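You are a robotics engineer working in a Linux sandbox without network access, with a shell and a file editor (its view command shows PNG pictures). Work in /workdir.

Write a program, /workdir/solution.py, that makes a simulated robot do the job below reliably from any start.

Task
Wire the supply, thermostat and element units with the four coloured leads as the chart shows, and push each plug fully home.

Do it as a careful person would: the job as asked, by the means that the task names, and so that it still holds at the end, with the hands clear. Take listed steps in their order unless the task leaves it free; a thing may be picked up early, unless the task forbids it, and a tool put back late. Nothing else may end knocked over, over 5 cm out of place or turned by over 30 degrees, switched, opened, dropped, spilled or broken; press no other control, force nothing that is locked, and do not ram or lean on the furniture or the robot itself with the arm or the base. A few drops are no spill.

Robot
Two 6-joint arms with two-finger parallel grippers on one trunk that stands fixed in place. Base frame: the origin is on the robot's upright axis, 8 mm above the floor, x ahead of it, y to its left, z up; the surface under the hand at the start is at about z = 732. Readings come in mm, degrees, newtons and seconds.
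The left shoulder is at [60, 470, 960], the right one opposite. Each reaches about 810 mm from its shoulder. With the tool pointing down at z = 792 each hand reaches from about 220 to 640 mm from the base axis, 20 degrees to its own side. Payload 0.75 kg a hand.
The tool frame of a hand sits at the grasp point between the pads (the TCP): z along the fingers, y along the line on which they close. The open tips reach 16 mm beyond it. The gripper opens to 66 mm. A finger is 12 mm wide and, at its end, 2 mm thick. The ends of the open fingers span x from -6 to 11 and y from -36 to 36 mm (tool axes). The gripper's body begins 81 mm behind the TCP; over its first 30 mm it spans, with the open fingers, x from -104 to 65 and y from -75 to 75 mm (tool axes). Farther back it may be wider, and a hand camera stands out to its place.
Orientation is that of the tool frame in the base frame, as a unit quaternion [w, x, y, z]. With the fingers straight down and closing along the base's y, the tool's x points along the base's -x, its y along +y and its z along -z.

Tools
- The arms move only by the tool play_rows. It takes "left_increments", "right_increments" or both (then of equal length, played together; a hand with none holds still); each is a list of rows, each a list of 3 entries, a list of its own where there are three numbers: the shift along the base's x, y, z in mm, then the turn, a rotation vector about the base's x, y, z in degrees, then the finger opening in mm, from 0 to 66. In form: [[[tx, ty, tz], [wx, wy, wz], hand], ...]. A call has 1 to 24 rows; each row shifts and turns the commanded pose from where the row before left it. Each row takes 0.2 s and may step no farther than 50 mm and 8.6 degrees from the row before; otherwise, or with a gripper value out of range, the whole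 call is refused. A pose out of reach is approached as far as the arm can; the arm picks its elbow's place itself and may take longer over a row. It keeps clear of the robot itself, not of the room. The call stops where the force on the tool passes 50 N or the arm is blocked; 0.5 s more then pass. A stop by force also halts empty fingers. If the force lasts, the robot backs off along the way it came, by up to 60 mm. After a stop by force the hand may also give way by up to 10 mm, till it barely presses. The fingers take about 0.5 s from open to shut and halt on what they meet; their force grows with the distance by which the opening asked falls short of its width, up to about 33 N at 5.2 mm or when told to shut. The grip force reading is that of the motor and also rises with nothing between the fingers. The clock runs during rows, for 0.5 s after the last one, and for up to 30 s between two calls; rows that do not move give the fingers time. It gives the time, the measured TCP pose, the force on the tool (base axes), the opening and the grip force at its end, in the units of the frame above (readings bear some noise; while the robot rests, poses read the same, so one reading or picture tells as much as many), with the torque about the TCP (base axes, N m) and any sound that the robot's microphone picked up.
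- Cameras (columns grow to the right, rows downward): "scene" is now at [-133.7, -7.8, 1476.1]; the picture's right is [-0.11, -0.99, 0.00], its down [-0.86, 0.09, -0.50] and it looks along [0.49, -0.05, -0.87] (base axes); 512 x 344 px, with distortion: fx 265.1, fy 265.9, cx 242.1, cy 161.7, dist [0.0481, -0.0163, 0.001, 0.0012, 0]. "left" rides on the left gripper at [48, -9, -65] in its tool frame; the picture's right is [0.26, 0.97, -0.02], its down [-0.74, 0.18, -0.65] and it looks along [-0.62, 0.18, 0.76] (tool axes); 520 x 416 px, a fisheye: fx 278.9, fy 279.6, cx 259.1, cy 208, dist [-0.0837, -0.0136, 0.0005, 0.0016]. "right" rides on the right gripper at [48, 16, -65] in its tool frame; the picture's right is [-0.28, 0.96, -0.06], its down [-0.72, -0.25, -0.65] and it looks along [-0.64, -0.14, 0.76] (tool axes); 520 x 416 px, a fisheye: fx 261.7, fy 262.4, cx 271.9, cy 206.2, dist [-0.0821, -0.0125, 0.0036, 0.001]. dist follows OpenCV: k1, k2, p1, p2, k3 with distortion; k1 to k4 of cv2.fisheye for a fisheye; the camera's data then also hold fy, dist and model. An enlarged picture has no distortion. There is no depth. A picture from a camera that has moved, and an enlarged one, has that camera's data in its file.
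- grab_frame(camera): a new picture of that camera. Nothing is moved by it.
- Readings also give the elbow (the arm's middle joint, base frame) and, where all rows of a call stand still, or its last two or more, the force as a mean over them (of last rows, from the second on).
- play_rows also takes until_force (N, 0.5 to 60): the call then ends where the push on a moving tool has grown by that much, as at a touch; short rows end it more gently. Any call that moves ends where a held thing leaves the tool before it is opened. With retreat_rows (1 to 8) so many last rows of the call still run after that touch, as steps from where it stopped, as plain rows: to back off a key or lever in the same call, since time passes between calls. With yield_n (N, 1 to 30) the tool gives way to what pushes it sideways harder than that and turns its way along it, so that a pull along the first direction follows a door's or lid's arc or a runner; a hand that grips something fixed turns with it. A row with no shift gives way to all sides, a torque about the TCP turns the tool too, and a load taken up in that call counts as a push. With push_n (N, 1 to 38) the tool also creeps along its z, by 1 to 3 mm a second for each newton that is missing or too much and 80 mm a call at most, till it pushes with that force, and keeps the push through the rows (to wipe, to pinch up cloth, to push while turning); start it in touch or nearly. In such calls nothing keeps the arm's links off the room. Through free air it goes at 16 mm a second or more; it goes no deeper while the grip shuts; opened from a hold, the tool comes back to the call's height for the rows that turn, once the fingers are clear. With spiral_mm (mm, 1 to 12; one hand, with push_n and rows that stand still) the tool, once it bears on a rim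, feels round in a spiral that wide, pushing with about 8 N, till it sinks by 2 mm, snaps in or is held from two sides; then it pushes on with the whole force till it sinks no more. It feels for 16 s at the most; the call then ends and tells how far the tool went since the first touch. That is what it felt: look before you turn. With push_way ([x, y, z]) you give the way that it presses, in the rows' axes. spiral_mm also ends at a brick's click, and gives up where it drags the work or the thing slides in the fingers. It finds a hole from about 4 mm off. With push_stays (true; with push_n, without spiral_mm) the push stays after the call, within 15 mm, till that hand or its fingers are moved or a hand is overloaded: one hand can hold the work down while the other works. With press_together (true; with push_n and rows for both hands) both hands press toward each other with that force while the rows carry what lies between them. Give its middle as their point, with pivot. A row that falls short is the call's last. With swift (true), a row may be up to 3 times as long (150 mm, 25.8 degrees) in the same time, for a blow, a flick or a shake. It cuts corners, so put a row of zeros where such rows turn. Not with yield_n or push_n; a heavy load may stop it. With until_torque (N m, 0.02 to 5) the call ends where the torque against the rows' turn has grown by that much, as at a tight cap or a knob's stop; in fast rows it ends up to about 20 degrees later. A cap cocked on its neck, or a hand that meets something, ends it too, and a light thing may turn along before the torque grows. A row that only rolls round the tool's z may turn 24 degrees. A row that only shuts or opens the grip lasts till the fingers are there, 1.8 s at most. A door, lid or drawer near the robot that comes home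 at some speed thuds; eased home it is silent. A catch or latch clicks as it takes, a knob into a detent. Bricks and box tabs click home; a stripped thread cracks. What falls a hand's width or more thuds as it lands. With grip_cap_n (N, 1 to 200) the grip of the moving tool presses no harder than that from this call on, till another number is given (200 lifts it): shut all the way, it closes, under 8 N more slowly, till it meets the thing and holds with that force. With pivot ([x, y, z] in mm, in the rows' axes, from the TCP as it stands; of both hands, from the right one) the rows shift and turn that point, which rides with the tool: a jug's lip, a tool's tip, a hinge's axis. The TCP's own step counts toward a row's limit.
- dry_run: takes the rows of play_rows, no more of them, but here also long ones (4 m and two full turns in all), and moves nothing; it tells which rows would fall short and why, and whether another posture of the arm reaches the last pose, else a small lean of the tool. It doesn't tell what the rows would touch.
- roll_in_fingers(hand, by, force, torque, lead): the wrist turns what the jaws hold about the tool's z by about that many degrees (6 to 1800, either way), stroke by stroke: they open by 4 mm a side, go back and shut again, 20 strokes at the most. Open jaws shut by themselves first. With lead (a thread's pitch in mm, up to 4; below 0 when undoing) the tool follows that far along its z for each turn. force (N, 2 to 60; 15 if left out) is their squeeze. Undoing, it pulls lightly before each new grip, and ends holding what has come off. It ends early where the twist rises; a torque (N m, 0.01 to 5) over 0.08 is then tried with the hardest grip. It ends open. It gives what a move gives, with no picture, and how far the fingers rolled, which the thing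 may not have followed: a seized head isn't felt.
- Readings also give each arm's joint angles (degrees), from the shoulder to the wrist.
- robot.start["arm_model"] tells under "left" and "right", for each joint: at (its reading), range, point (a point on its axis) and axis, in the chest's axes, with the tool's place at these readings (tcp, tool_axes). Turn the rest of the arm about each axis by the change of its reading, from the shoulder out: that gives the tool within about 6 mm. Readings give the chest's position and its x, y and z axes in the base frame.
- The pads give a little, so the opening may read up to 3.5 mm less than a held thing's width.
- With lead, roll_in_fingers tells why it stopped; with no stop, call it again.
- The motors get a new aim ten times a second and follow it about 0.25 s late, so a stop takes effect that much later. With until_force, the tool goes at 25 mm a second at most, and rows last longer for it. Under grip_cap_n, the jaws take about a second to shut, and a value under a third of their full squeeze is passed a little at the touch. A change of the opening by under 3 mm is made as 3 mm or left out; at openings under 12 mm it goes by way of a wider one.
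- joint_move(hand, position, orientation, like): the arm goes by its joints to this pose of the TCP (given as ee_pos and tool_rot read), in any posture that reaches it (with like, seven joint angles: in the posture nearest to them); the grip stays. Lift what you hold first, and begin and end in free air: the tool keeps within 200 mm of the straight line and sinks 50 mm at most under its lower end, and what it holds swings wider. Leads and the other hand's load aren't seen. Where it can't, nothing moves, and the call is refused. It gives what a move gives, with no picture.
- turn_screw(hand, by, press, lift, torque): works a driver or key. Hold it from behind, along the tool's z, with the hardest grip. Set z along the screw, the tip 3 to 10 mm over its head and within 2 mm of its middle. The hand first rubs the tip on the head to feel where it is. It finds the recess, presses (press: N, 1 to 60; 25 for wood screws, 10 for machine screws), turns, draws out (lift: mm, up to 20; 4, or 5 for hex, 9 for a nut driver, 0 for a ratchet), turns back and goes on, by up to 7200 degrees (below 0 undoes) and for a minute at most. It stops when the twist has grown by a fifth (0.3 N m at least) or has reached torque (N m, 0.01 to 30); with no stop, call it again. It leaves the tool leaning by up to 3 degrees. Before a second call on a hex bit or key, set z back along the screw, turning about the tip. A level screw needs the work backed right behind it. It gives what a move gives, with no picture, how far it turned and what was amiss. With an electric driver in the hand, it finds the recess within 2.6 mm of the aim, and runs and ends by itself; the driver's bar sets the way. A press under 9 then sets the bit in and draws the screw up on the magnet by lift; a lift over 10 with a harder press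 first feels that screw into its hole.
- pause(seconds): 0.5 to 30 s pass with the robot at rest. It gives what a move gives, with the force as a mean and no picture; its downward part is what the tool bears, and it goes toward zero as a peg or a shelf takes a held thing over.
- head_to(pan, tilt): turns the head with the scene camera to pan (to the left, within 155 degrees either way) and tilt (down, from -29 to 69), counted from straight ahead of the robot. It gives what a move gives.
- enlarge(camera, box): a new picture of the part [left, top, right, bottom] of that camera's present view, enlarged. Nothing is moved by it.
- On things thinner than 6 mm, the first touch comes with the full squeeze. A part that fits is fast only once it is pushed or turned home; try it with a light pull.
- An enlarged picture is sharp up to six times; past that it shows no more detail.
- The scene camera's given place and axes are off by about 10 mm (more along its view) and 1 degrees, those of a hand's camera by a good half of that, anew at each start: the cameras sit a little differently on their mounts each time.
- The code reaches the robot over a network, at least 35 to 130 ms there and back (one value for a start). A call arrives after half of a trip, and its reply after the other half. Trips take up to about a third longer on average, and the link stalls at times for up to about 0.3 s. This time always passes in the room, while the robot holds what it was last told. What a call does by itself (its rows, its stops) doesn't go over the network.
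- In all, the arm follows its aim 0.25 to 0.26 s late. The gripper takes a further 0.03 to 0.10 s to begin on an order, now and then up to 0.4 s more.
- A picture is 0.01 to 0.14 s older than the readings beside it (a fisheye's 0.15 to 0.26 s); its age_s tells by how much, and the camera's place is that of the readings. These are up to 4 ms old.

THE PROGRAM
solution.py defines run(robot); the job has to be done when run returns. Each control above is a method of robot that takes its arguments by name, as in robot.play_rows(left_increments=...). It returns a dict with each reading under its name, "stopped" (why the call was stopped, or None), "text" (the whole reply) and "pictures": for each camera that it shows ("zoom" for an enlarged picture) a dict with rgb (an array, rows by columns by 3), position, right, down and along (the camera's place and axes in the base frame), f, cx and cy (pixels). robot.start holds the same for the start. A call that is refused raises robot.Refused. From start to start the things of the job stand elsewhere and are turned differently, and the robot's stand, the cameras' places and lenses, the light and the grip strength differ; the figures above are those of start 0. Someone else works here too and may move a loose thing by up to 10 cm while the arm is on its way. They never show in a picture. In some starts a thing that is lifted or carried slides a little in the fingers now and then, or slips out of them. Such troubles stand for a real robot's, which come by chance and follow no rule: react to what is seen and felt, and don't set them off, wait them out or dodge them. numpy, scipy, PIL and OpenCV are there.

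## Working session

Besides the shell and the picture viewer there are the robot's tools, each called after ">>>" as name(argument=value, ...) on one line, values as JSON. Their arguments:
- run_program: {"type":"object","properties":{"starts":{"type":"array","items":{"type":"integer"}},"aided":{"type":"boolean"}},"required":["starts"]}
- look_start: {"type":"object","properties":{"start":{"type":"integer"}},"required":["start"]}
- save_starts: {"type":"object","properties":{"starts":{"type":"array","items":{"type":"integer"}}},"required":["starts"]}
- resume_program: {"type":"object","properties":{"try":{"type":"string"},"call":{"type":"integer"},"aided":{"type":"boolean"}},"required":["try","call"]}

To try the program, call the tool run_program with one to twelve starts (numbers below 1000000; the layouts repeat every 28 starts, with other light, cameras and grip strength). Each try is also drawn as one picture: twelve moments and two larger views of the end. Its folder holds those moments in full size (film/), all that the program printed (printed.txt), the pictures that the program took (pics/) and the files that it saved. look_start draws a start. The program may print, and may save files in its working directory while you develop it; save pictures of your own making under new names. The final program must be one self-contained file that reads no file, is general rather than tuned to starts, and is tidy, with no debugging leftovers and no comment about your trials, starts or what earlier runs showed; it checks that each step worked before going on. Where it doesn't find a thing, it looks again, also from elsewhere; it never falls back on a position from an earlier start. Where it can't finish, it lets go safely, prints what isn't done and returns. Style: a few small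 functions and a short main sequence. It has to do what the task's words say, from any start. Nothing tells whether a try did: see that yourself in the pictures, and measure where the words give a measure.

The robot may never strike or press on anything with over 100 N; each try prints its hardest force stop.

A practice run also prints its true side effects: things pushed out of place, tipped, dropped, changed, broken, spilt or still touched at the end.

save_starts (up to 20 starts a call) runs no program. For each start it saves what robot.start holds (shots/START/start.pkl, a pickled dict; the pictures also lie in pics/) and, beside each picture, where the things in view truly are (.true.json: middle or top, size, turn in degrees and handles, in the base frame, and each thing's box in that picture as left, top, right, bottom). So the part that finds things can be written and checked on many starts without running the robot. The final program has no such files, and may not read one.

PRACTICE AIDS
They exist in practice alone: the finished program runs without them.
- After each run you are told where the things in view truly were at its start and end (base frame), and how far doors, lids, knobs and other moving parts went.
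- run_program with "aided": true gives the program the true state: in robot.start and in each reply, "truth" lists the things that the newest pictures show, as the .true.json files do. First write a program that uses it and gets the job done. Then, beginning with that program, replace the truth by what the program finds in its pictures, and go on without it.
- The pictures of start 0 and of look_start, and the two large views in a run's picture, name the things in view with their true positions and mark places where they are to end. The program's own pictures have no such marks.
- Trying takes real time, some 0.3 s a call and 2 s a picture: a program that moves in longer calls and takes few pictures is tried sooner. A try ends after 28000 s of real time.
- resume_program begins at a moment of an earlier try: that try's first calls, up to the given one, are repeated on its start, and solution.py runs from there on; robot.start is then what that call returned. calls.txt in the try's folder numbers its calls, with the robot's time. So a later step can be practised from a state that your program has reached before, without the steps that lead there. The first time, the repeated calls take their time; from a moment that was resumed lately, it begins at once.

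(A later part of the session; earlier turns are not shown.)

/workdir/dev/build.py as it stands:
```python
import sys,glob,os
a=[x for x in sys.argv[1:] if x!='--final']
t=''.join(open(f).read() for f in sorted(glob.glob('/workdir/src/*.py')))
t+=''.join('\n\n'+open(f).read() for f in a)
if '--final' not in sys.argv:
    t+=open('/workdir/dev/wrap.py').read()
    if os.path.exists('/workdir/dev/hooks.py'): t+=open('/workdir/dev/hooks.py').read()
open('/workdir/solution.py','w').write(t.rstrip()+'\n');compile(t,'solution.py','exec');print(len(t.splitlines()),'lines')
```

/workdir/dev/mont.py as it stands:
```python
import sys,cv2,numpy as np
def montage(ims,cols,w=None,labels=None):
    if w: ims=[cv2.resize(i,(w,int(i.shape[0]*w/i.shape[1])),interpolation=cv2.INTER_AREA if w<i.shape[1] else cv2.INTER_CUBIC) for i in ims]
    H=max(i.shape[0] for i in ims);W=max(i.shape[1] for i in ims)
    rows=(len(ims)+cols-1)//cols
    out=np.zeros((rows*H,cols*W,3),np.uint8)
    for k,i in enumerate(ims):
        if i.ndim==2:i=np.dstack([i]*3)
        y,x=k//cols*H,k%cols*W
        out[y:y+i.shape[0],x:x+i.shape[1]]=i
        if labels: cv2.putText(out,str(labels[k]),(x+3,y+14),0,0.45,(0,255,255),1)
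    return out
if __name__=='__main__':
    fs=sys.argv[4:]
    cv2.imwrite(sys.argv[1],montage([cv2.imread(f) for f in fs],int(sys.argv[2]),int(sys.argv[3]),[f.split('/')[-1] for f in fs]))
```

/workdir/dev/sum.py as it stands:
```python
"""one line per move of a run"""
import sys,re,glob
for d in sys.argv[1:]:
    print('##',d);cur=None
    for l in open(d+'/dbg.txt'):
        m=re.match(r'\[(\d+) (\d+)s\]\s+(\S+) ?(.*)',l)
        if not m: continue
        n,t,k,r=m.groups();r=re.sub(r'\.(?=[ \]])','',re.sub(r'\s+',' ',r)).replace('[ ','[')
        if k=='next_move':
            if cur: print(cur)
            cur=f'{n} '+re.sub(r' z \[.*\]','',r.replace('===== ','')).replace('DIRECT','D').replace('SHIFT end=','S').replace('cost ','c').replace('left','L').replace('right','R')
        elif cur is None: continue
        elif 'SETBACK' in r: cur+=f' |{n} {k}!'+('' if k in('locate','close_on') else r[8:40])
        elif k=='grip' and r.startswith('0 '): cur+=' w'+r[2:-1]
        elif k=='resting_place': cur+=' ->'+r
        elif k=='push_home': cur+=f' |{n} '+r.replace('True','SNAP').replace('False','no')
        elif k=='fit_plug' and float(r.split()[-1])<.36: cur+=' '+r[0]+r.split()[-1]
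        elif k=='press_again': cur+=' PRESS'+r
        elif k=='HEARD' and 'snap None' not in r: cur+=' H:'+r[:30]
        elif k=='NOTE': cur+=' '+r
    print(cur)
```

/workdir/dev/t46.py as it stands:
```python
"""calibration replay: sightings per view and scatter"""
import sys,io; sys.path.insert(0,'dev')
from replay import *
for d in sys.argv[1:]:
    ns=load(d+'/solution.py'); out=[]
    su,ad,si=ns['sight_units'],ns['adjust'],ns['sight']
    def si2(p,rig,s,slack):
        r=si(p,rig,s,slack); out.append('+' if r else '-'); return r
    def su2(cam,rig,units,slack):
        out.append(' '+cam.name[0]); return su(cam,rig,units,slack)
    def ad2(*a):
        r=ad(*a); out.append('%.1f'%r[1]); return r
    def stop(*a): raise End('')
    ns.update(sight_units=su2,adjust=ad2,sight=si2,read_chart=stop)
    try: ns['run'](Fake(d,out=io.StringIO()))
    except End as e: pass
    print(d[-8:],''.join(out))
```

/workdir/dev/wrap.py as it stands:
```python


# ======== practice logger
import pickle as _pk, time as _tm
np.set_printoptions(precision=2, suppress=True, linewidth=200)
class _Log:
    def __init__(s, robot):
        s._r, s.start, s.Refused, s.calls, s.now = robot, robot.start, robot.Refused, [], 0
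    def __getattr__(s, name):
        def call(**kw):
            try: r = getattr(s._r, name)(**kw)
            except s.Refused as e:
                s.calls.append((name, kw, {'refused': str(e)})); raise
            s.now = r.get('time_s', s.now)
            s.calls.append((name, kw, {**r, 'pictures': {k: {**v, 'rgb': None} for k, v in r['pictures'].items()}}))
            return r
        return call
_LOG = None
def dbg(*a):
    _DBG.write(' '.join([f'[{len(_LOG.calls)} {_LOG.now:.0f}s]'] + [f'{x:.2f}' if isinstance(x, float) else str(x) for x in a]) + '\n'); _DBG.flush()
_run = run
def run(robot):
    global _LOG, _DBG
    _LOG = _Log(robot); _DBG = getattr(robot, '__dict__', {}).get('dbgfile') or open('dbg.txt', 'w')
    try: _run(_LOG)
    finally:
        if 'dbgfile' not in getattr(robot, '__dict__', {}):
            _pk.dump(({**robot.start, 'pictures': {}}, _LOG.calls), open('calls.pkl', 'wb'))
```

>>> run_program(starts=[113,114,115,116,117,118,122,125,127,129,130,139])

```text
start 113: the program ran to its end; ended at 826 s after 696 calls; force stops 1, the hardest at 50 N; side effects: none; picture: runs/043_start113/film.png
truly, at the start (base frame, mm): blue lead middle [228.0, -90.0, 744.0]; blue plug middle [218.0, 134.0, 748.0], turned -61.0 degrees; blue plug middle [247.0, -328.0, 748.0], turned -141.0 degrees; red lead middle [278.0, 17.0, 745.0]; red plug middle [299.0, 169.0, 748.0], turned -121.0 degrees; red plug middle [330.0, -135.0, 748.0], turned -158.0 degrees; green lead middle [452.0, 2.0, 745.0]; green plug middle [475.0, 239.0, 748.0], turned -143.0 degrees; green plug middle [430.0, -223.0, 748.0], turned -53.0 degrees; brown lead middle [405.0, -153.0, 744.0]; brown plug middle [448.0, 37.0, 748.0], turned -100.0 degrees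; brown plug middle [362.0, -343.0, 748.0], turned -94.0 degrees; wiring chart middle [729.0, -156.0, 867.0], turned -86.0 degrees
truly, at the end (base frame, mm): blue lead middle [427.0, -46.0, 780.0]; blue plug middle [493.0, 111.0, 783.0], turned 88.0 degrees; blue plug middle [479.0, -218.0, 783.0], turned 90.0 degrees; red lead middle [393.0, -125.0, 768.0]; red plug middle [485.0, -77.0, 783.0], turned -52.0 degrees; red plug middle [480.0, -177.0, 783.0], turned -176.0 degrees; green lead middle [411.0, -66.0, 759.0]; green plug middle [491.0, 69.0, 783.0], turned 27.0 degrees; green plug middle [476.0, -260.0, 783.0], turned -155.0 degrees; brown lead middle [396.0, 67.0, 761.0]; brown plug middle [495.0, 153.0, 783.0], turned -12.0 degrees; brown plug middle [487.0, -30.0, 783.0], turned -176.0 degrees; burnt heating element middle [676.0, 513.0, 986.0], turned -92.0 degrees
Trying again: stopped in row 11 (left hand): the force on the tool passed its limit at 50 N (the readings are from after the stop); the commanded pose is now the measured one.
All eight plugs are home.

start 114: the program ran to its end; ended at 564 s after 527 calls; force stops 0; side effects: none; picture: runs/043_start114/film.png
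truly, at the start (base frame, mm): blue lead middle [229.0, 24.0, 737.0]; blue plug middle [295.0, 235.0, 741.0], turned -70.0 degrees; blue plug middle [248.0, -218.0, 741.0], turned -125.0 degrees; red lead middle [286.0, 21.0, 737.0]; red plug middle [313.0, 183.0, 741.0], turned -22.0 degrees; red plug middle [288.0, -142.0, 741.0], turned -129.0 degrees; green lead middle [347.0, 56.0, 737.0]; green plug middle [420.0, 290.0, 741.0], turned 86.0 degrees; green plug middle [295.0, -180.0, 741.0], turned -58.0 degrees; brown lead middle [408.0, -79.0, 737.0]; brown plug middle [476.0, 95.0, 741.0], turned -142.0 degrees; brown plug middle [399.0, -268.0, 741.0], turned 18.0 degrees
truly, at the end (base frame, mm): blue lead middle [388.0, -23.0, 759.0]; blue plug middle [490.0, 145.0, 778.0], turned -90.0 degrees; blue plug middle [482.0, -185.0, 779.0], turned 19.0 degrees; red lead middle [392.0, -84.0, 765.0]; red plug middle [484.0, -45.0, 779.0], turned -155.0 degrees; red plug middle [482.0, -141.0, 778.0], turned 116.0 degrees; green lead middle [389.0, -67.0, 756.0]; green plug middle [489.0, 100.0, 779.0], turned 137.0 degrees; green plug middle [481.0, -229.0, 778.0], turned 93.0 degrees; brown lead middle [394.0, 92.0, 756.0]; brown plug middle [492.0, 189.0, 778.0], turned -92.0 degrees; brown plug middle [487.0, 4.0, 778.0], turned -91.0 degrees
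All eight plugs are home.

start 115: the program ran to its end; ended at 628 s after 586 calls; force stops 0; side effects: none; picture: runs/043_start115/film.png
truly, at the start (base frame, mm): blue lead middle [260.0, 60.0, 753.0]; blue plug middle [296.0, 301.0, 757.0], turned -72.0 degrees; blue plug middle [257.0, -185.0, 757.0], turned -92.0 degrees; red lead middle [413.0, 125.0, 754.0]; red plug middle [407.0, 291.0, 757.0], turned -142.0 degrees; red plug middle [429.0, -40.0, 757.0], turned -79.0 degrees; green lead middle [345.0, 10.0, 753.0]; green plug middle [356.0, 254.0, 757.0], turned 174.0 degrees; green plug middle [293.0, -228.0, 757.0], turned -121.0 degrees; brown lead middle [399.0, -9.0, 753.0]; brown plug middle [441.0, 173.0, 757.0], turned -103.0 degrees; brown plug middle [376.0, -188.0, 757.0], turned -27.0 degrees; wiring chart middle [707.0, -118.0, 889.0], turned -96.0 degrees
truly, at the end (base frame, mm): blue lead middle [388.0, 23.0, 771.0]; blue plug middle [502.0, 178.0, 793.0], turned -122.0 degrees; blue plug middle [469.0, -150.0, 793.0], turned 167.0 degrees; red lead middle [396.0, -76.0, 774.0]; red plug middle [483.0, -10.0, 793.0], turned 82.0 degrees; red plug middle [474.0, -107.0, 793.0], turned 85.0 degrees; green lead middle [385.0, -23.0, 770.0]; green plug middle [498.0, 135.0, 793.0], turned -20.0 degrees; green plug middle [465.0, -193.0, 793.0], turned 148.0 degrees; brown lead middle [413.0, 107.0, 773.0]; brown plug middle [506.0, 222.0, 793.0], turned -68.0 degrees; brown plug middle [488.0, 38.0, 793.0], turned 148.0 degrees
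Looking again: the left camera did not see the sockets well enough.
Trying again: the right arm fell short.
All eight plugs are home.

start 116: the program ran to its end; ended at 580 s after 560 calls; force stops 0; side effects: none; picture: runs/043_start116/film.png
truly, at the start (base frame, mm): blue lead middle [325.0, -34.0, 743.0]; blue plug middle [277.0, 200.0, 745.0], turned 173.0 degrees; blue plug middle [290.0, -258.0, 745.0], turned -123.0 degrees; red lead middle [391.0, -75.0, 741.0]; red plug middle [357.0, 61.0, 745.0], turned 14.0 degrees; red plug middle [339.0, -212.0, 745.0], turned -180.0 degrees; green lead middle [423.0, -1.0, 741.0]; green plug middle [350.0, 234.0, 745.0], turned 7.0 degrees; green plug middle [496.0, -235.0, 745.0], turned -82.0 degrees; brown lead middle [512.0, 62.0, 741.0]; brown plug middle [467.0, 244.0, 745.0], turned -90.0 degrees; brown plug middle [484.0, -125.0, 745.0], turned -99.0 degrees
truly, at the end (base frame, mm): blue lead middle [440.0, -39.0, 759.0]; blue plug middle [532.0, 131.0, 781.0], turned -21.0 degrees; blue plug middle [544.0, -199.0, 781.0], turned 172.0 degrees; red lead middle [482.0, -84.0, 763.0]; red plug middle [538.0, -58.0, 781.0], turned 90.0 degrees; red plug middle [542.0, -156.0, 781.0], turned -97.0 degrees; green lead middle [443.0, -81.0, 757.0]; green plug middle [533.0, 88.0, 781.0], turned 51.0 degrees; green plug middle [545.0, -242.0, 781.0], turned -113.0 degrees; brown lead middle [451.0, 64.0, 756.0]; brown plug middle [530.0, 174.0, 781.0], turned 76.0 degrees; brown plug middle [537.0, -10.0, 781.0], turned -90.0 degrees
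Trying again: the fingers did not close on what they should.
All eight plugs are home.

start 117: the program ran to its end; ended at 2995 s after 3234 calls; force stops 1, the hardest at 50 N; side effects: none; picture: runs/043_start117/film.png
truly, at the start (base frame, mm): blue lead middle [226.0, 42.0, 735.0]; blue plug middle [292.0, 259.0, 739.0], turned -137.0 degrees; blue plug middle [237.0, -196.0, 739.0], turned -42.0 degrees; red lead middle [326.0, 139.0, 737.0]; red plug middle [360.0, 295.0, 739.0], turned -64.0 degrees; red plug middle [245.0, -3.0, 739.0], turned 174.0 degrees; green lead middle [301.0, -27.0, 735.0]; green plug middle [340.0, 216.0, 739.0], turned 58.0 degrees; green plug middle [263.0, -271.0, 739.0], turned -125.0 degrees; brown lead middle [352.0, 19.0, 735.0]; brown plug middle [445.0, 179.0, 739.0], turned 171.0 degrees; brown plug middle [309.0, -166.0, 739.0], turned -93.0 degrees
truly, at the end (base frame, mm): blue lead middle [317.0, 26.0, 743.0]; blue plug middle [490.0, 160.0, 776.0], turned -103.0 degrees; blue plug middle [236.0, -196.0, 739.0], turned 173.0 degrees; red lead middle [427.0, -43.0, 770.0]; red plug middle [489.0, -29.0, 776.0], turned -90.0 degrees; red plug middle [389.0, -19.0, 742.0], turned -144.0 degrees; green lead middle [392.0, -48.0, 752.0]; green plug middle [490.0, 116.0, 776.0], turned -76.0 degrees; green plug middle [487.0, -214.0, 776.0], turned -63.0 degrees; brown lead middle [396.0, 115.0, 753.0]; brown plug middle [491.0, 203.0, 776.0], turned 63.0 degrees; brown plug middle [489.0, 19.0, 776.0], turned 93.0 degrees
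Trying again: stopped in row 24 (right hand): the arm was blocked (hand on something outside); the commanded pose is now the measured one.
Trying again: the right arm fell short.
Trying again: the right arm fell short.
Trying again: the right arm fell short.
Trying again: the right arm fell short.
Trying again: the right arm fell short.
Trying again: the right arm fell short.
Trying again: the right arm fell short.
Trying again: the right arm fell short.
Trying again: the right arm fell short.
Trying again: the right arm fell short.
Trying again: the right arm fell short.
Trying again: the right arm fell short.
Trying again: the right arm fell short.
Trying again: the right arm fell short.
Trying again: the right arm fell short.
Trying again: the right arm fell short.
Trying again: the right arm fell short.
Trying again: the right arm fell short.
Trying again: the right arm fell short.
Trying again: the right arm fell short.
Trying again: the right arm fell short.
Trying again: the right arm fell short.
Trying again: the right arm fell short.
Trying again: the left arm fell short.
Trying again: stopped in row 2 (left hand): the force on the tool passed its limit at 50 N (the readings are from after the stop); the commanded pose is now the measured one.
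Trying again: the right arm fell short.
Trying again: the right arm fell short.
Trying again: the right arm fell short.
Trying again: the right arm fell short.
Trying again: the right arm fell short.
Not plugged home: element L, element N.

start 118: the program ran to its end; ended at 507 s after 460 calls; force stops 0; side effects: none; picture: runs/043_start118/film.png
truly, at the start (base frame, mm): blue lead middle [321.0, 37.0, 752.0]; blue plug middle [318.0, 274.0, 755.0], turned -75.0 degrees; blue plug middle [253.0, -193.0, 755.0], turned -100.0 degrees; red lead middle [363.0, 27.0, 752.0]; red plug middle [361.0, 190.0, 755.0], turned -99.0 degrees; red plug middle [334.0, -134.0, 755.0], turned -91.0 degrees; green lead middle [425.0, 10.0, 752.0]; green plug middle [517.0, 218.0, 755.0], turned -130.0 degrees; green plug middle [328.0, -196.0, 755.0], turned -79.0 degrees; brown lead middle [441.0, 66.0, 752.0]; brown plug middle [407.0, 252.0, 755.0], turned -58.0 degrees; brown plug middle [452.0, -119.0, 755.0], turned -71.0 degrees
truly, at the end (base frame, mm): blue lead middle [447.0, 26.0, 769.0]; blue plug middle [547.0, 188.0, 791.0], turned -40.0 degrees; blue plug middle [540.0, -142.0, 791.0], turned 34.0 degrees; red lead middle [452.0, -44.0, 779.0]; red plug middle [543.0, 0.0, 791.0], turned -91.0 degrees; red plug middle [541.0, -100.0, 791.0], turned 139.0 degrees; green lead middle [447.0, -17.0, 767.0]; green plug middle [546.0, 146.0, 791.0], turned -58.0 degrees; green plug middle [539.0, -184.0, 791.0], turned 159.0 degrees; brown lead middle [452.0, 137.0, 769.0]; brown plug middle [548.0, 230.0, 791.0], turned -72.0 degrees; brown plug middle [544.0, 47.0, 791.0], turned 90.0 degrees
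All eight plugs are home.

start 122: the program ran to its end; ended at 587 s after 521 calls; force stops 0; side effects: none; picture: runs/043_start122/film.png
truly, at the start (base frame, mm): blue lead middle [258.0, 126.0, 741.0]; blue plug middle [308.0, 318.0, 745.0], turned -95.0 degrees; blue plug middle [270.0, -103.0, 745.0], turned -57.0 degrees; red lead middle [332.0, 88.0, 742.0]; red plug middle [375.0, 241.0, 745.0], turned -121.0 degrees; red plug middle [330.0, -70.0, 745.0], turned -75.0 degrees; green lead middle [420.0, 87.0, 744.0]; green plug middle [240.0, 221.0, 746.0], turned 106.0 degrees; green plug middle [504.0, -133.0, 745.0], turned 170.0 degrees; brown lead middle [460.0, -4.0, 741.0]; brown plug middle [394.0, 171.0, 745.0], turned -59.0 degrees; brown plug middle [403.0, -157.0, 745.0], turned -91.0 degrees
truly, at the end (base frame, mm): blue lead middle [411.0, 74.0, 761.0]; blue plug middle [507.0, 241.0, 783.0], turned 52.0 degrees; blue plug middle [505.0, -89.0, 783.0], turned 22.0 degrees; red lead middle [414.0, 11.0, 769.0]; red plug middle [506.0, 51.0, 783.0], turned -157.0 degrees; red plug middle [505.0, -44.0, 783.0], turned 142.0 degrees; green lead middle [407.0, 22.0, 759.0]; green plug middle [507.0, 197.0, 783.0], turned -110.0 degrees; green plug middle [505.0, -133.0, 783.0], turned -91.0 degrees; brown lead middle [413.0, 193.0, 759.0]; brown plug middle [508.0, 286.0, 783.0], turned -86.0 degrees; brown plug middle [506.0, 101.0, 783.0], turned 176.0 degrees
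All eight plugs are home.

start 125: the program ran to its end; ended at 644 s after 560 calls; force stops 0; side effects: none; picture: runs/043_start125/film.png
truly, at the start (base frame, mm): blue lead middle [298.0, -8.0, 746.0]; blue plug middle [232.0, 200.0, 750.0], turned -146.0 degrees; blue plug middle [232.0, -234.0, 750.0], turned 67.0 degrees; red lead middle [460.0, 35.0, 749.0]; red plug middle [504.0, 190.0, 750.0], turned 171.0 degrees; red plug middle [401.0, -97.0, 751.0], turned -39.0 degrees; green lead middle [364.0, 52.0, 746.0]; green plug middle [358.0, 297.0, 750.0], turned -21.0 degrees; green plug middle [369.0, -193.0, 750.0], turned -86.0 degrees; brown lead middle [468.0, -57.0, 747.0]; brown plug middle [401.0, 121.0, 750.0], turned -106.0 degrees; brown plug middle [498.0, -249.0, 750.0], turned 7.0 degrees; wiring chart middle [737.0, 37.0, 880.0], turned -91.0 degrees
truly, at the end (base frame, mm): blue lead middle [411.0, -2.0, 763.0]; blue plug middle [506.0, 167.0, 785.0], turned -99.0 degrees; blue plug middle [510.0, -163.0, 785.0], turned 144.0 degrees; red lead middle [428.0, -79.0, 785.0]; red plug middle [509.0, -22.0, 785.0], turned 90.0 degrees; red plug middle [510.0, -121.0, 785.0], turned 53.0 degrees; green lead middle [413.0, -42.0, 762.0]; green plug middle [506.0, 124.0, 785.0], turned -168.0 degrees; green plug middle [511.0, -205.0, 785.0], turned 158.0 degrees; brown lead middle [419.0, 93.0, 766.0]; brown plug middle [505.0, 209.0, 785.0], turned 53.0 degrees; brown plug middle [507.0, 25.0, 785.0], turned 94.0 degrees
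All eight plugs are home.

start 127: the program ran to its end; ended at 511 s after 472 calls; force stops 0; side effects: none; picture: runs/043_start127/film.png
truly, at the start (base frame, mm): blue lead middle [270.0, 43.0, 747.0]; blue plug middle [230.0, 276.0, 751.0], turned -39.0 degrees; blue plug middle [204.0, -173.0, 751.0], turned -91.0 degrees; red lead middle [360.0, 95.0, 747.0]; red plug middle [321.0, 249.0, 751.0], turned -129.0 degrees; red plug middle [317.0, -59.0, 751.0], turned -135.0 degrees; green lead middle [413.0, 53.0, 747.0]; green plug middle [440.0, 295.0, 751.0], turned 26.0 degrees; green plug middle [416.0, -193.0, 751.0], turned 27.0 degrees; brown lead middle [465.0, 7.0, 747.0]; brown plug middle [453.0, 180.0, 751.0], turned -71.0 degrees; brown plug middle [434.0, -146.0, 751.0], turned -62.0 degrees
truly, at the end (base frame, mm): blue lead middle [381.0, 35.0, 765.0]; blue plug middle [480.0, 204.0, 788.0], turned 81.0 degrees; blue plug middle [476.0, -126.0, 788.0], turned -96.0 degrees; red lead middle [385.0, -31.0, 775.0]; red plug middle [477.0, 14.0, 788.0], turned -89.0 degrees; red plug middle [476.0, -82.0, 788.0], turned 90.0 degrees; green lead middle [382.0, -3.0, 762.0]; green plug middle [479.0, 159.0, 788.0], turned 56.0 degrees; green plug middle [475.0, -171.0, 788.0], turned -172.0 degrees; brown lead middle [388.0, 165.0, 768.0]; brown plug middle [480.0, 248.0, 788.0], turned -39.0 degrees; brown plug middle [478.0, 64.0, 788.0], turned -134.0 degrees
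All eight plugs are home.

start 129: the program ran to its end; ended at 555 s after 542 calls; force stops 0; side effects: none; picture: runs/043_start129/film.png
truly, at the start (base frame, mm): blue lead middle [299.0, -50.0, 748.0]; blue plug middle [262.0, 165.0, 752.0], turned -107.0 degrees; blue plug middle [318.0, -254.0, 752.0], turned -1.0 degrees; red lead middle [344.0, 9.0, 748.0]; red plug middle [335.0, 172.0, 752.0], turned -54.0 degrees; red plug middle [318.0, -152.0, 752.0], turned -98.0 degrees; green lead middle [454.0, -33.0, 748.0]; green plug middle [437.0, 205.0, 752.0], turned -59.0 degrees; green plug middle [506.0, -269.0, 752.0], turned -45.0 degrees; brown lead middle [474.0, -166.0, 749.0]; brown plug middle [511.0, 12.0, 752.0], turned -127.0 degrees; brown plug middle [438.0, -346.0, 752.0], turned -79.0 degrees
truly, at the end (base frame, mm): blue lead middle [434.0, -89.0, 767.0]; blue plug middle [523.0, 82.0, 788.0], turned -93.0 degrees; blue plug middle [537.0, -248.0, 788.0], turned 146.0 degrees; red lead middle [442.0, -156.0, 775.0]; red plug middle [531.0, -107.0, 788.0], turned -119.0 degrees; red plug middle [535.0, -205.0, 788.0], turned 131.0 degrees; green lead middle [436.0, -131.0, 763.0]; green plug middle [525.0, 39.0, 788.0], turned -85.0 degrees; green plug middle [539.0, -291.0, 788.0], turned 96.0 degrees; brown lead middle [430.0, 32.0, 767.0]; brown plug middle [522.0, 124.0, 788.0], turned -37.0 degrees; brown plug middle [529.0, -59.0, 788.0], turned -90.0 degrees; burnt heating element middle [673.0, 498.0, 986.0], turned -88.0 degrees
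All eight plugs are home.

start 130: the program ran to its end; ended at 199 s after 196 calls; force stops 0; side effects: none; picture: runs/043_start130/film.png
truly, at the start (base frame, mm): blue lead middle [236.0, -64.0, 738.0]; blue plug middle [198.0, 157.0, 743.0], turned 87.0 degrees; blue plug middle [255.0, -275.0, 743.0], turned -50.0 degrees; red lead middle [359.0, 40.0, 741.0]; red plug middle [334.0, 182.0, 743.0], turned -121.0 degrees; red plug middle [296.0, -102.0, 743.0], turned -105.0 degrees; green lead middle [307.0, 50.0, 739.0]; green plug middle [252.0, 289.0, 743.0], turned 87.0 degrees; green plug middle [362.0, -190.0, 743.0], turned -137.0 degrees; brown lead middle [444.0, 44.0, 739.0]; brown plug middle [377.0, 210.0, 743.0], turned -65.0 degrees; brown plug middle [381.0, -123.0, 743.0], turned -87.0 degrees
truly, at the end (base frame, mm): blue lead middle [236.0, -64.0, 738.0]; blue plug middle [198.0, 157.0, 743.0], turned 87.0 degrees; blue plug middle [255.0, -275.0, 743.0], turned -50.0 degrees; red lead middle [359.0, 40.0, 741.0]; red plug middle [334.0, 182.0, 743.0], turned -121.0 degrees; red plug middle [296.0, -102.0, 743.0], turned -105.0 degrees; green lead middle [307.0, 50.0, 739.0]; green plug middle [252.0, 289.0, 743.0], turned 87.0 degrees; green plug middle [362.0, -190.0, 743.0], turned -137.0 degrees; brown lead middle [444.0, 44.0, 739.0]; brown plug middle [377.0, 210.0, 743.0], turned -65.0 degrees; brown plug middle [381.0, -123.0, 743.0], turned -87.0 degrees
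Looking again: the right camera did not see the sockets well enough.
Looking again: the right camera did not see the sockets well enough.
Looking again: the right camera did not see the sockets well enough.
Stopped: the work could not be made out.
Not plugged home: supply L, supply N, supply E, thermostat IN, thermostat OUT, element L, element N, element E.

start 139: the program ran to its end; ended at 561 s after 531 calls; force stops 0; side effects: none; picture: runs/043_start139/film.png
truly, at the start (base frame, mm): blue lead middle [358.0, 35.0, 736.0]; blue plug middle [384.0, 275.0, 740.0], turned -69.0 degrees; blue plug middle [316.0, -202.0, 740.0], turned -71.0 degrees; red lead middle [445.0, 122.0, 737.0]; red plug middle [525.0, 245.0, 740.0], turned -111.0 degrees; red plug middle [464.0, -35.0, 740.0], turned -75.0 degrees; green lead middle [499.0, -10.0, 736.0]; green plug middle [538.0, 224.0, 740.0], turned -65.0 degrees; green plug middle [441.0, -233.0, 740.0], turned -68.0 degrees; brown lead middle [399.0, -47.0, 736.0]; brown plug middle [481.0, 123.0, 740.0], turned -142.0 degrees; brown plug middle [380.0, -218.0, 740.0], turned -35.0 degrees
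truly, at the end (base frame, mm): blue lead middle [421.0, -20.0, 754.0]; blue plug middle [535.0, 136.0, 777.0], turned -163.0 degrees; blue plug middle [501.0, -192.0, 777.0], turned -179.0 degrees; red lead middle [431.0, -75.0, 755.0]; red plug middle [516.0, -52.0, 777.0], turned -51.0 degrees; red plug middle [505.0, -148.0, 777.0], turned 129.0 degrees; green lead middle [421.0, -67.0, 752.0]; green plug middle [531.0, 93.0, 777.0], turned -85.0 degrees; green plug middle [496.0, -235.0, 777.0], turned -176.0 degrees; brown lead middle [445.0, 71.0, 758.0]; brown plug middle [540.0, 180.0, 777.0], turned -77.0 degrees; brown plug middle [521.0, -3.0, 777.0], turned 85.0 degrees
All eight plugs are home.
```

```bash
cd /workdir
cat > /tmp/stop.py <<'E'
ROUNDS = 9
E
python3 dev/build.py /tmp/stop.py; head -5 runs/043_start117/calls.txt | cut -c1-300; grep -n -iE "reach|blocked|stop" runs/043_start117/calls.txt | head -8 | cut -c1-400; ls runs/043_start130/pics/*.png | sed -n 30,62p | tr '\n' ' '
```

```text
1386 lines
1 0.1 s grab_frame
2 0.1 s grab_frame
3 2.2 s play_rows
4 4.4 s play_rows
5 5.6 s head_to
runs/043_start130/pics/052_zoom.png runs/043_start130/pics/054_zoom.png runs/043_start130/pics/058_zoom.png runs/043_start130/pics/060_zoom.png runs/043_start130/pics/063_zoom.png runs/043_start130/pics/065_zoom.png runs/043_start130/pics/066_zoom.png runs/043_start130/pics/069_zoom.png runs/043_start130/pics/071_zoom.png runs/043_start130/pics/073_zoom.png runs/043_start130/pics/076_zoom.png runs/043_start130/pics/077_zoom.png runs/043_start130/pics/083_scene.png runs/043_start130/pics/084_zoom.png runs/043_start130/pics/085_zoom.png runs/043_start130/pics/086_zoom.png runs/043_start130/pics/087_zoom.png runs/043_start130/pics/089_zoom.png runs/043_start130/pics/092_zoom.png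 runs/043_start130/pics/093_zoom.png runs/043_start130/pics/095_zoom.png runs/043_start130/pics/096_zoom.png runs/043_start130/pics/098_zoom.png runs/043_start130/pics/099_zoom.png runs/043_start130/pics/102_zoom.png runs/043_start130/pics/103_zoom.png runs/043_start130/pics/105_zoom.png runs/043_start130/pics/108_zoom.png runs/043_start130/pics/109_zoom.png runs/043_start130/pics/111_zoom.png runs/043_start130/pics/112_zoom.png runs/043_start130/pics/115_zoom.png runs/043_start130/pics/117_zoom.png 
```

>>> run_program(starts=[117,130,115])

```text
start 117: the program ran to its end; ended at 511 s after 453 calls; force stops 0; side effects: none; picture: runs/044_start117/film.png
truly, at the start (base frame, mm): blue lead middle [226.0, 42.0, 735.0]; blue plug middle [292.0, 259.0, 739.0], turned -137.0 degrees; blue plug middle [237.0, -196.0, 739.0], turned -42.0 degrees; red lead middle [326.0, 139.0, 737.0]; red plug middle [360.0, 295.0, 739.0], turned -64.0 degrees; red plug middle [245.0, -3.0, 739.0], turned 174.0 degrees; green lead middle [301.0, -27.0, 735.0]; green plug middle [340.0, 216.0, 739.0], turned 58.0 degrees; green plug middle [263.0, -271.0, 739.0], turned -125.0 degrees; brown lead middle [352.0, 19.0, 735.0]; brown plug middle [445.0, 179.0, 739.0], turned 171.0 degrees; brown plug middle [309.0, -166.0, 739.0], turned -93.0 degrees
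truly, at the end (base frame, mm): blue lead middle [216.0, 38.0, 735.0]; blue plug middle [292.0, 259.0, 739.0], turned -125.0 degrees; blue plug middle [239.0, -199.0, 739.0], turned 126.0 degrees; red lead middle [382.0, -111.0, 757.0]; red plug middle [489.0, -29.0, 776.0], turned -89.0 degrees; red plug middle [300.0, -126.0, 742.0], turned -149.0 degrees; green lead middle [301.0, -27.0, 735.0]; green plug middle [340.0, 216.0, 739.0], turned 16.0 degrees; green plug middle [263.0, -271.0, 739.0], turned 114.0 degrees; brown lead middle [395.0, 115.0, 755.0]; brown plug middle [491.0, 204.0, 776.0], turned -13.0 degrees; brown plug middle [489.0, 19.0, 776.0], turned -115.0 degrees
Trying again: the fingers did not close on what they should.
Trying again: the fingers did not close on what they should.
Trying again: the fingers did not close on what they should.
Trying again: the fingers did not close on what they should.
Not plugged home: supply N, supply E, element L, element N, element E.

start 130: the program ran to its end; ended at 198 s after 197 calls; force stops 0; side effects: none; picture: runs/044_start130/film.png
truly, at the start (base frame, mm): blue lead middle [236.0, -64.0, 738.0]; blue plug middle [198.0, 157.0, 743.0], turned 87.0 degrees; blue plug middle [255.0, -275.0, 743.0], turned -50.0 degrees; red lead middle [359.0, 40.0, 741.0]; red plug middle [334.0, 182.0, 743.0], turned -121.0 degrees; red plug middle [296.0, -102.0, 743.0], turned -105.0 degrees; green lead middle [307.0, 50.0, 739.0]; green plug middle [252.0, 289.0, 743.0], turned 87.0 degrees; green plug middle [362.0, -190.0, 743.0], turned -137.0 degrees; brown lead middle [444.0, 44.0, 739.0]; brown plug middle [377.0, 210.0, 743.0], turned -65.0 degrees; brown plug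 middle [381.0, -123.0, 743.0], turned -87.0 degrees
truly, at the end (base frame, mm): blue lead middle [236.0, -64.0, 738.0]; blue plug middle [198.0, 157.0, 743.0], turned 87.0 degrees; blue plug middle [255.0, -275.0, 743.0], turned -50.0 degrees; red lead middle [359.0, 40.0, 741.0]; red plug middle [334.0, 182.0, 743.0], turned -121.0 degrees; red plug middle [296.0, -102.0, 743.0], turned -105.0 degrees; green lead middle [307.0, 50.0, 739.0]; green plug middle [252.0, 289.0, 743.0], turned 87.0 degrees; green plug middle [362.0, -190.0, 743.0], turned -137.0 degrees; brown lead middle [444.0, 44.0, 739.0]; brown plug middle [377.0, 210.0, 743.0], turned -65.0 degrees; brown plug middle [381.0, -123.0, 743.0], turned -87.0 degrees
Looking again: the right camera did not see the sockets well enough.
Looking again: the right camera did not see the sockets well enough.
Looking again: the right camera did not see the sockets well enough.
Stopped: the work could not be made out.
Not plugged home: supply L, supply N, supply E, thermostat IN, thermostat OUT, element L, element N, element E.

start 115: the program ran to its end; ended at 530 s after 513 calls; force stops 0; side effects: none; picture: runs/044_start115/film.png
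truly, at the start (base frame, mm): blue lead middle [260.0, 60.0, 753.0]; blue plug middle [294.0, 301.0, 757.0], turned -70.0 degrees; blue plug middle [260.0, -187.0, 757.0], turned -89.0 degrees; red lead middle [414.0, 125.0, 753.0]; red plug middle [407.0, 292.0, 757.0], turned -114.0 degrees; red plug middle [434.0, -40.0, 757.0], turned -77.0 degrees; green lead middle [343.0, 11.0, 753.0]; green plug middle [357.0, 256.0, 757.0], turned 141.0 degrees; green plug middle [295.0, -229.0, 757.0], turned -123.0 degrees; brown lead middle [400.0, -16.0, 753.0]; brown plug middle [465.0, 148.0, 757.0], turned -48.0 degrees; brown plug middle [361.0, -193.0, 757.0], turned -40.0 degrees; wiring chart middle [707.0, -117.0, 882.0], turned -96.0 degrees
truly, at the end (base frame, mm): blue lead middle [383.0, 21.0, 778.0]; blue plug middle [500.0, 178.0, 795.0], turned 24.0 degrees; blue plug middle [468.0, -150.0, 795.0], turned -118.0 degrees; red lead middle [387.0, -56.0, 778.0]; red plug middle [481.0, -11.0, 795.0], turned 84.0 degrees; red plug middle [471.0, -105.0, 795.0], turned 85.0 degrees; green lead middle [378.0, -26.0, 775.0]; green plug middle [495.0, 134.0, 795.0], turned -14.0 degrees; green plug middle [463.0, -195.0, 795.0], turned -128.0 degrees; brown lead middle [411.0, 117.0, 772.0]; brown plug middle [505.0, 223.0, 795.0], turned -70.0 degrees; brown plug middle [486.0, 39.0, 795.0], turned 112.0 degrees
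Looking again: the left camera did not see the sockets well enough.
All eight plugs are home.
```

```bash
cd /workdir && python3 dev/t46.py runs/044_start*; grep -h "calibrate \[" runs/044_start*/dbg.txt; python3 dev/sum.py runs/044_start117 runs/044_start115 | cut -c1-200; python3 dev/mont.py view/m.png 5 300 $(ls runs/044_start130/pics/*.png | awk -F/ '$NF>"043" && $NF<"080"')
```

```text
Looking again: the left camera did not see the sockets well enough.
start115  s+++ l- l- l l l+0.1 l+0.1 l++0.1 l-- l+0.2 l- l- l- s+++ l+0.1 l++0.1 l+0.2 l+0.2 l++0.3 l+0.3 l++0.5 l-- l+0.7 l- l- l- r+0.7 r++0.7 r+0.7 r+0.7 r++0.7 r+0.7 r++0.8 r+-0.8 r+0.8 r- r- r-+0.8
start117  s+++ l+0.1 l++0.1 l++0.1 l++0.2 l+-0.2 l+0.2 l++0.6 l-- l+0.7 l+0.8 l- l-- r+0.8 r++0.8 r++0.7 r++0.7 r++0.7 r+0.7 r++0.9 r-- r++0.9 r-+0.9 r-- r+0.9
Looking again: the right camera did not see the sockets well enough.
Looking again: the right camera did not see the sockets well enough.
Looking again: the right camera did not see the sockets well enough.
Stopped: the work could not be made out.
Not plugged home: supply L, supply N, supply E, thermostat IN, thermostat OUT, element L, element N, element E.
start130  s+++ l+0.1 l++0.1 l++0.1 l++0.2 l-+0.2 l+0.2 l++0.3 l+-0.3 l+0.5 l+0.6 l+0.6 l+0.6 r- r- r- r r- r- r+0.6 r-- r+0.6 r- r- r-- s+++ l+0.1 l++0.1 l++0.1 l++0.1 l-+0.2 l+0.3 l++0.6 l+-0.7 l+0.9 l+0.9 l+0.9 l+0.9 r- r- r- r r- r- r+0.9 r-- r+0.9 r- r- r-- s+++ l+0.1 l++0.2 l++0.2 l++0.3 l-+0.6 l+0.7 l++0.7 l+-1.1 l+1.1 l+1.1 l+1.2 l+1.2 r- r- r- r- r- r- r+1.1 r-- r+1.1 r- r- r-
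[102 101s] calibrate [489.34  10.65 790.52  -5.95 164.73   1.  ] [ -0.43   0.29 -11.71  -0.12   0.2    0.52] [ 1.62 -0.31  0.68 -5.26 -0.57 -2.67  5.2  -1.16  6.24  0.01 -0.2  -0.25] [-1.01  0.14  0.31  1.6   1.3   0.15 -3.28  1.05 -1.62  0.51 -0.18 -0.04] [ 48.64 -17.18 -67.83] [ 45.51  15.79 -62.66]
[76 73s] calibrate [489.07  -0.96 775.01  -0.04 165.02   0.97] [ 7.74  3.8   3.89 -0.97  1.48 -0.77] [-0.65  0.    0.38  2.86  2.32 -3.72 -0.43 -7.    0.23  0.67  0.38  0.05] [ 0.26  0.04 -0.08  0.77  0.91  2.24  2.26 -0.93 -0.48  0.17  0.14  0.06] [ 51.35 -15.98 -68.89] [ 54.02  16.45 -61.4 ]
## runs/044_start117
81 brown 0 L D [434 176 738 50] c394 w12.6 |117 SNAP [1.86 0.41 0.15]
125 brown 3 L D [319 -76 738 -90] c0 w12.9 |161 SNAP [1.15 0.74 -0.97]
170 red 4 L D [352 292 738 90] c590 w12.7 |197 no [-14.38 -1.28 -0.74] |212 no [-12.92 -1.12 -0.33] |239 SNAP [1.24 -0.53 -0.93]
248 red 5 R S74? [249 -78 738 142] c191 w2.5
272 red 5 R D [382 -160 738 120] c0 w17.6 w17.7 w17.5
310 red 5 R D [382 -162 738 125] c110 w17.7 w17.7 w17.7
348 red 5 R D [383 -160 738 125] c220 w17.6 w17.6 w17.6
386 red 5 R S38 [409 -188 738 153] c243 w3.0 ->[382 -120 738 150]
408 red 5 R D [304 -129 738 120] c3 w17.9 w17.9 w16.6 w0.0
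## runs/044_start115
107 brown 0 L D [458 142 754 45] c386 w13.0 |143 SNAP [-0.89 0.05 0.37]
151 brown 3 L D [375 -85 754 -90] c0 w12.7 |189 SNAP [-0.78 -0.81 -0.45]
198 red 5 L D [384 -33 754 -90] c485 w12.7 |235 SNAP [-0.37 -1.1 0.19] s0.34
245 red 4 R S110 [368 41 754 84] c214 w2.2 ->[375 -118 754 91] s0.35
269 red 4 R D [370 26 754 70] c48 w12.7 |308 SNAP [-0.58 -0.09 -0.33]
318 green 7 R D [295 -225 754 -95] c581 w12.7 |353 SNAP [-0.53 -0.06 -0.02]
363 green 2 L D [355 206 754 65] c0 w12.7 |390 no [-17.44 -2.18 -2.75] |412 SNAP [-0.53 1.07 0.44]
422 blue 6 R D [258 -180 754 -90] c650 w13.0 |459 SNAP [0.71 -0.35 0.13]
469 blue 1 L D [280 245 754 95] c0 w12.7 |505 SNAP [-0.66 0.33 0.59]
```

View /workdir/view/m.png

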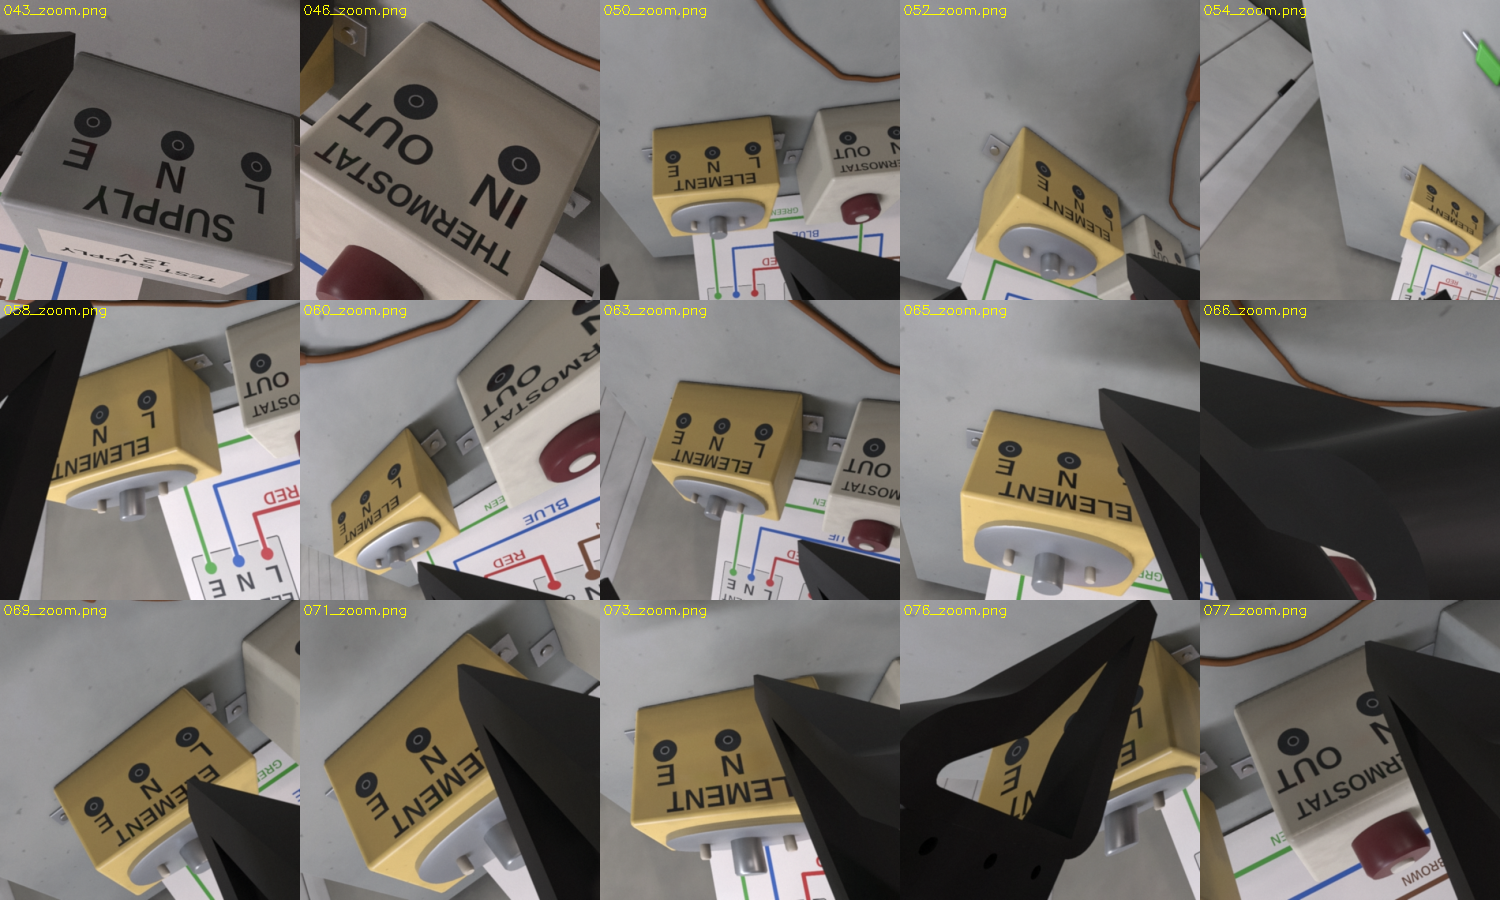

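```bash
cd /workdir && sed -n 225,345p runs/043_start117/calls.txt | awk '{printf "%s:%s%s ", $1,$2,substr($4,1,1)}'; echo; ls runs/043_start117/pics/*.png | sed 's/.*\///; s/_.*//' | sort -n | awk '$1>235 && $1<560' | tr '\n' ' '; cat runs/043_start117/pics/$(ls runs/043_start117/pics | grep json | sort -n | sed -n 90p)
```

```text
225:232.2p 226:233.2p 227:234.2p 228:235.2p 229:236.8p 230:236.9e 231:238.2p 232:239.2p 233:240.1p 234:240.9p 235:241.7p 236:242.5p 237:243.3p 238:244.1p 239:244.9p 240:245.7p 241:246.7p 242:247.7p 243:248.5p 244:249.3p 245:250.1p 246:251.2p 247:252.0p 248:253.0p 249:254.0p 250:255.2p 251:256.3p 252:257.9p 253:259.1p 254:261.1p 255:262.9p 256:265.7p 257:265.8e 258:266.1e 259:266.4e 260:266.5e 261:272.9p 262:274.7p 263:274.8e 264:276.4p 265:277.2p 266:278.0p 267:278.8p 268:279.6p 269:280.4p 270:281.4p 271:282.6p 272:284.6p 273:288.6p 274:291.0p 275:293.4p 276:295.4p 277:296.6p 278:303.3p 279:304.5p 280:306.5p 281:307.9p 282:310.7p 283:311.9p 284:313.1p 285:314.1p 286:315.0p 287:316.2p 288:317.4p 289:318.4p 290:319.3p 291:320.5p 292:321.7p 293:322.9p 294:325.5p 295:325.6e 296:326.0e 297:326.2e 298:326.4e 299:329.6p 300:329.6e 301:330.0e 302:330.3e 303:330.5e 304:332.7p 305:332.8e 306:333.1e 307:333.4e 308:333.5e 309:335.7p 310:335.8e 311:336.2e 312:336.4e 313:336.6e 314:338.8p 315:338.9e 316:339.3e 317:339.6e 318:339.7e 319:344.5p 320:346.3p 321:346.4e 322:348.0p 323:348.8p 324:349.6p 325:350.4p 326:351.2p 327:352.0p 328:352.8p 329:354.0p 330:356.4p 331:358.2p 332:360.0p 333:361.2p 334:363.4p 335:365.4p 336:368.0p 337:368.1e 338:368.5e 339:368.7e 340:368.9e 341:372.4p 342:372.5e 343:372.9e 344:373.1e 345:373.3e 
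246 261 290 291 292 293 297 332 333 334 335 337 338 339 340 342 343 344 345 347 348 349 350 353 354 355 356 359 376 377 378 379 381 382 383 384 386 387 388 389 392 393 394 395 397 398 399 400 402 403 404 405 407 408 409 410 413 427 454 455 456 457 461 484 498 513 527 541 556 {"position": [-120.3, 0.1, 1490.6], "right": [0.0011, -1.0, 0.0], "down": [-0.7657, -0.0008, -0.6432], "along": [0.6432, 0.0007, -0.7657], "f": 2933.8, "cx": 900.1, "cy": 141.9, "age_s": 0.04}
```

```bash
cd /workdir && P=runs/043_start117/pics; python3 dev/mont.py view/m.png 4 370 $P/292_zoom.png $P/297_zoom.png $P/334_zoom.png $P/344_zoom.png $P/355_zoom.png $P/359_zoom.png $P/378_zoom.png $P/409_zoom.png $P/456_zoom.png $(ls $P/*.png | sed 's/.*\///' | sort -n | tail -8 | sed -n '1p;4p;5p' | sed "s#^#$P/#")
```

```text
(no output)
```

View /workdir/view/m.png

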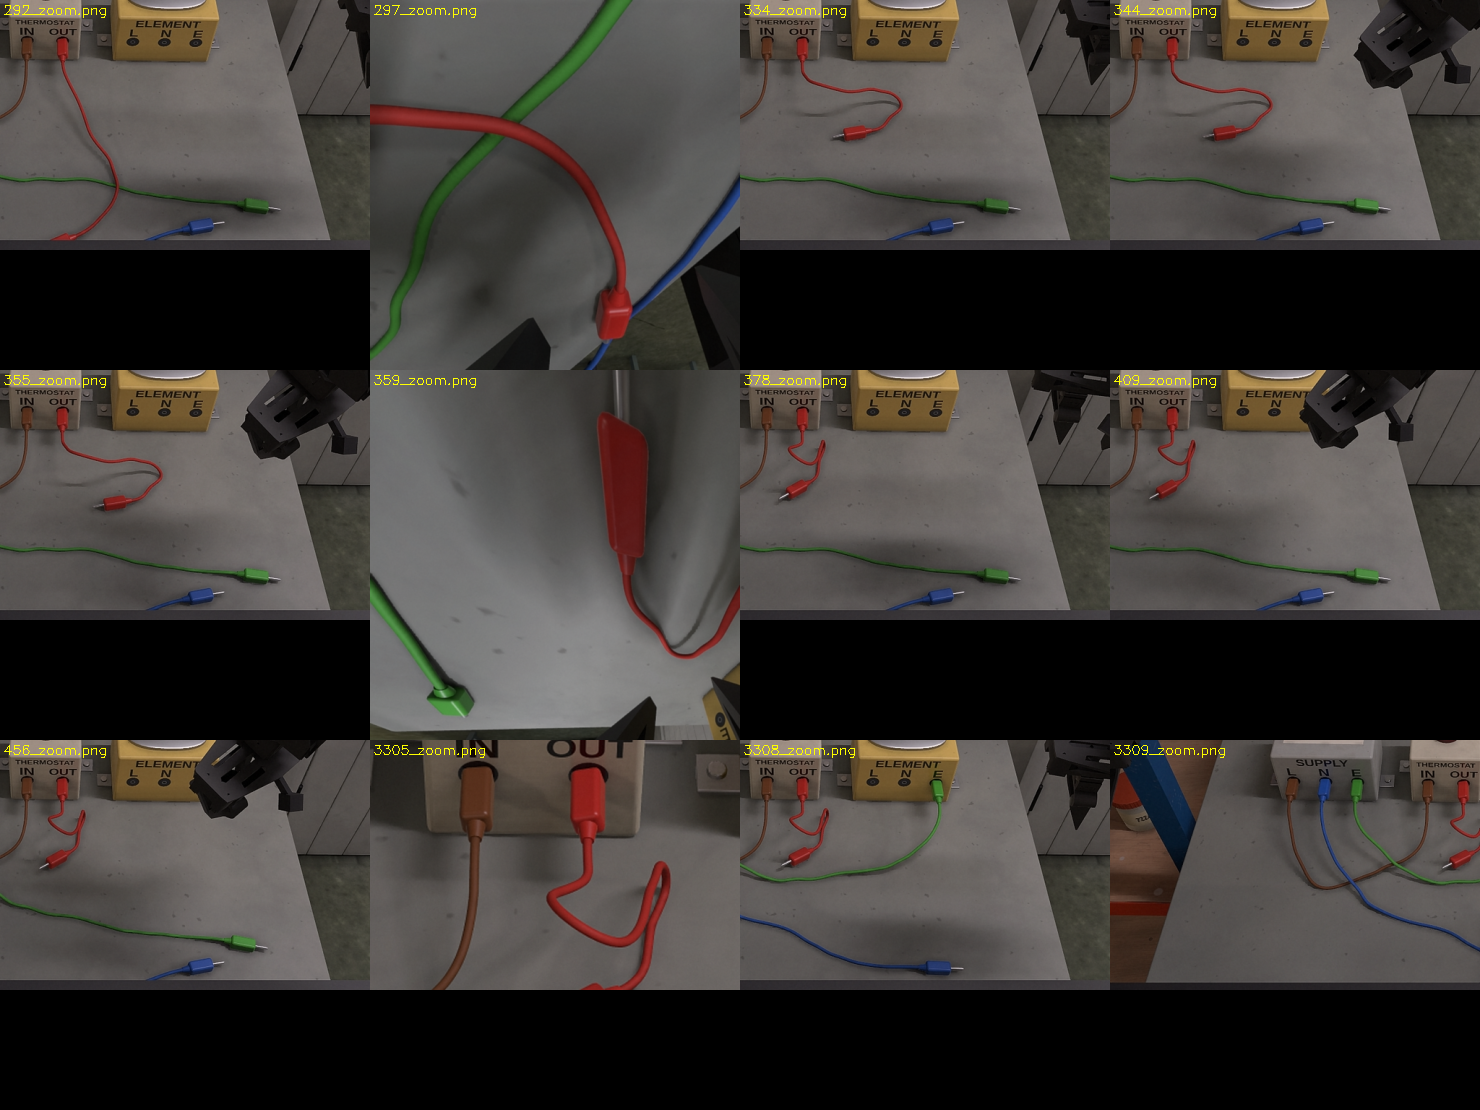

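```bash
cd /workdir && cat > solution.py <<'E'
def run(robot):
    s = robot.start
    print({k: v for k, v in s.items() if k.startswith("right_") or k == "stopped"})
    print(s["text"][:400])
E
```

```text
(no output)
```

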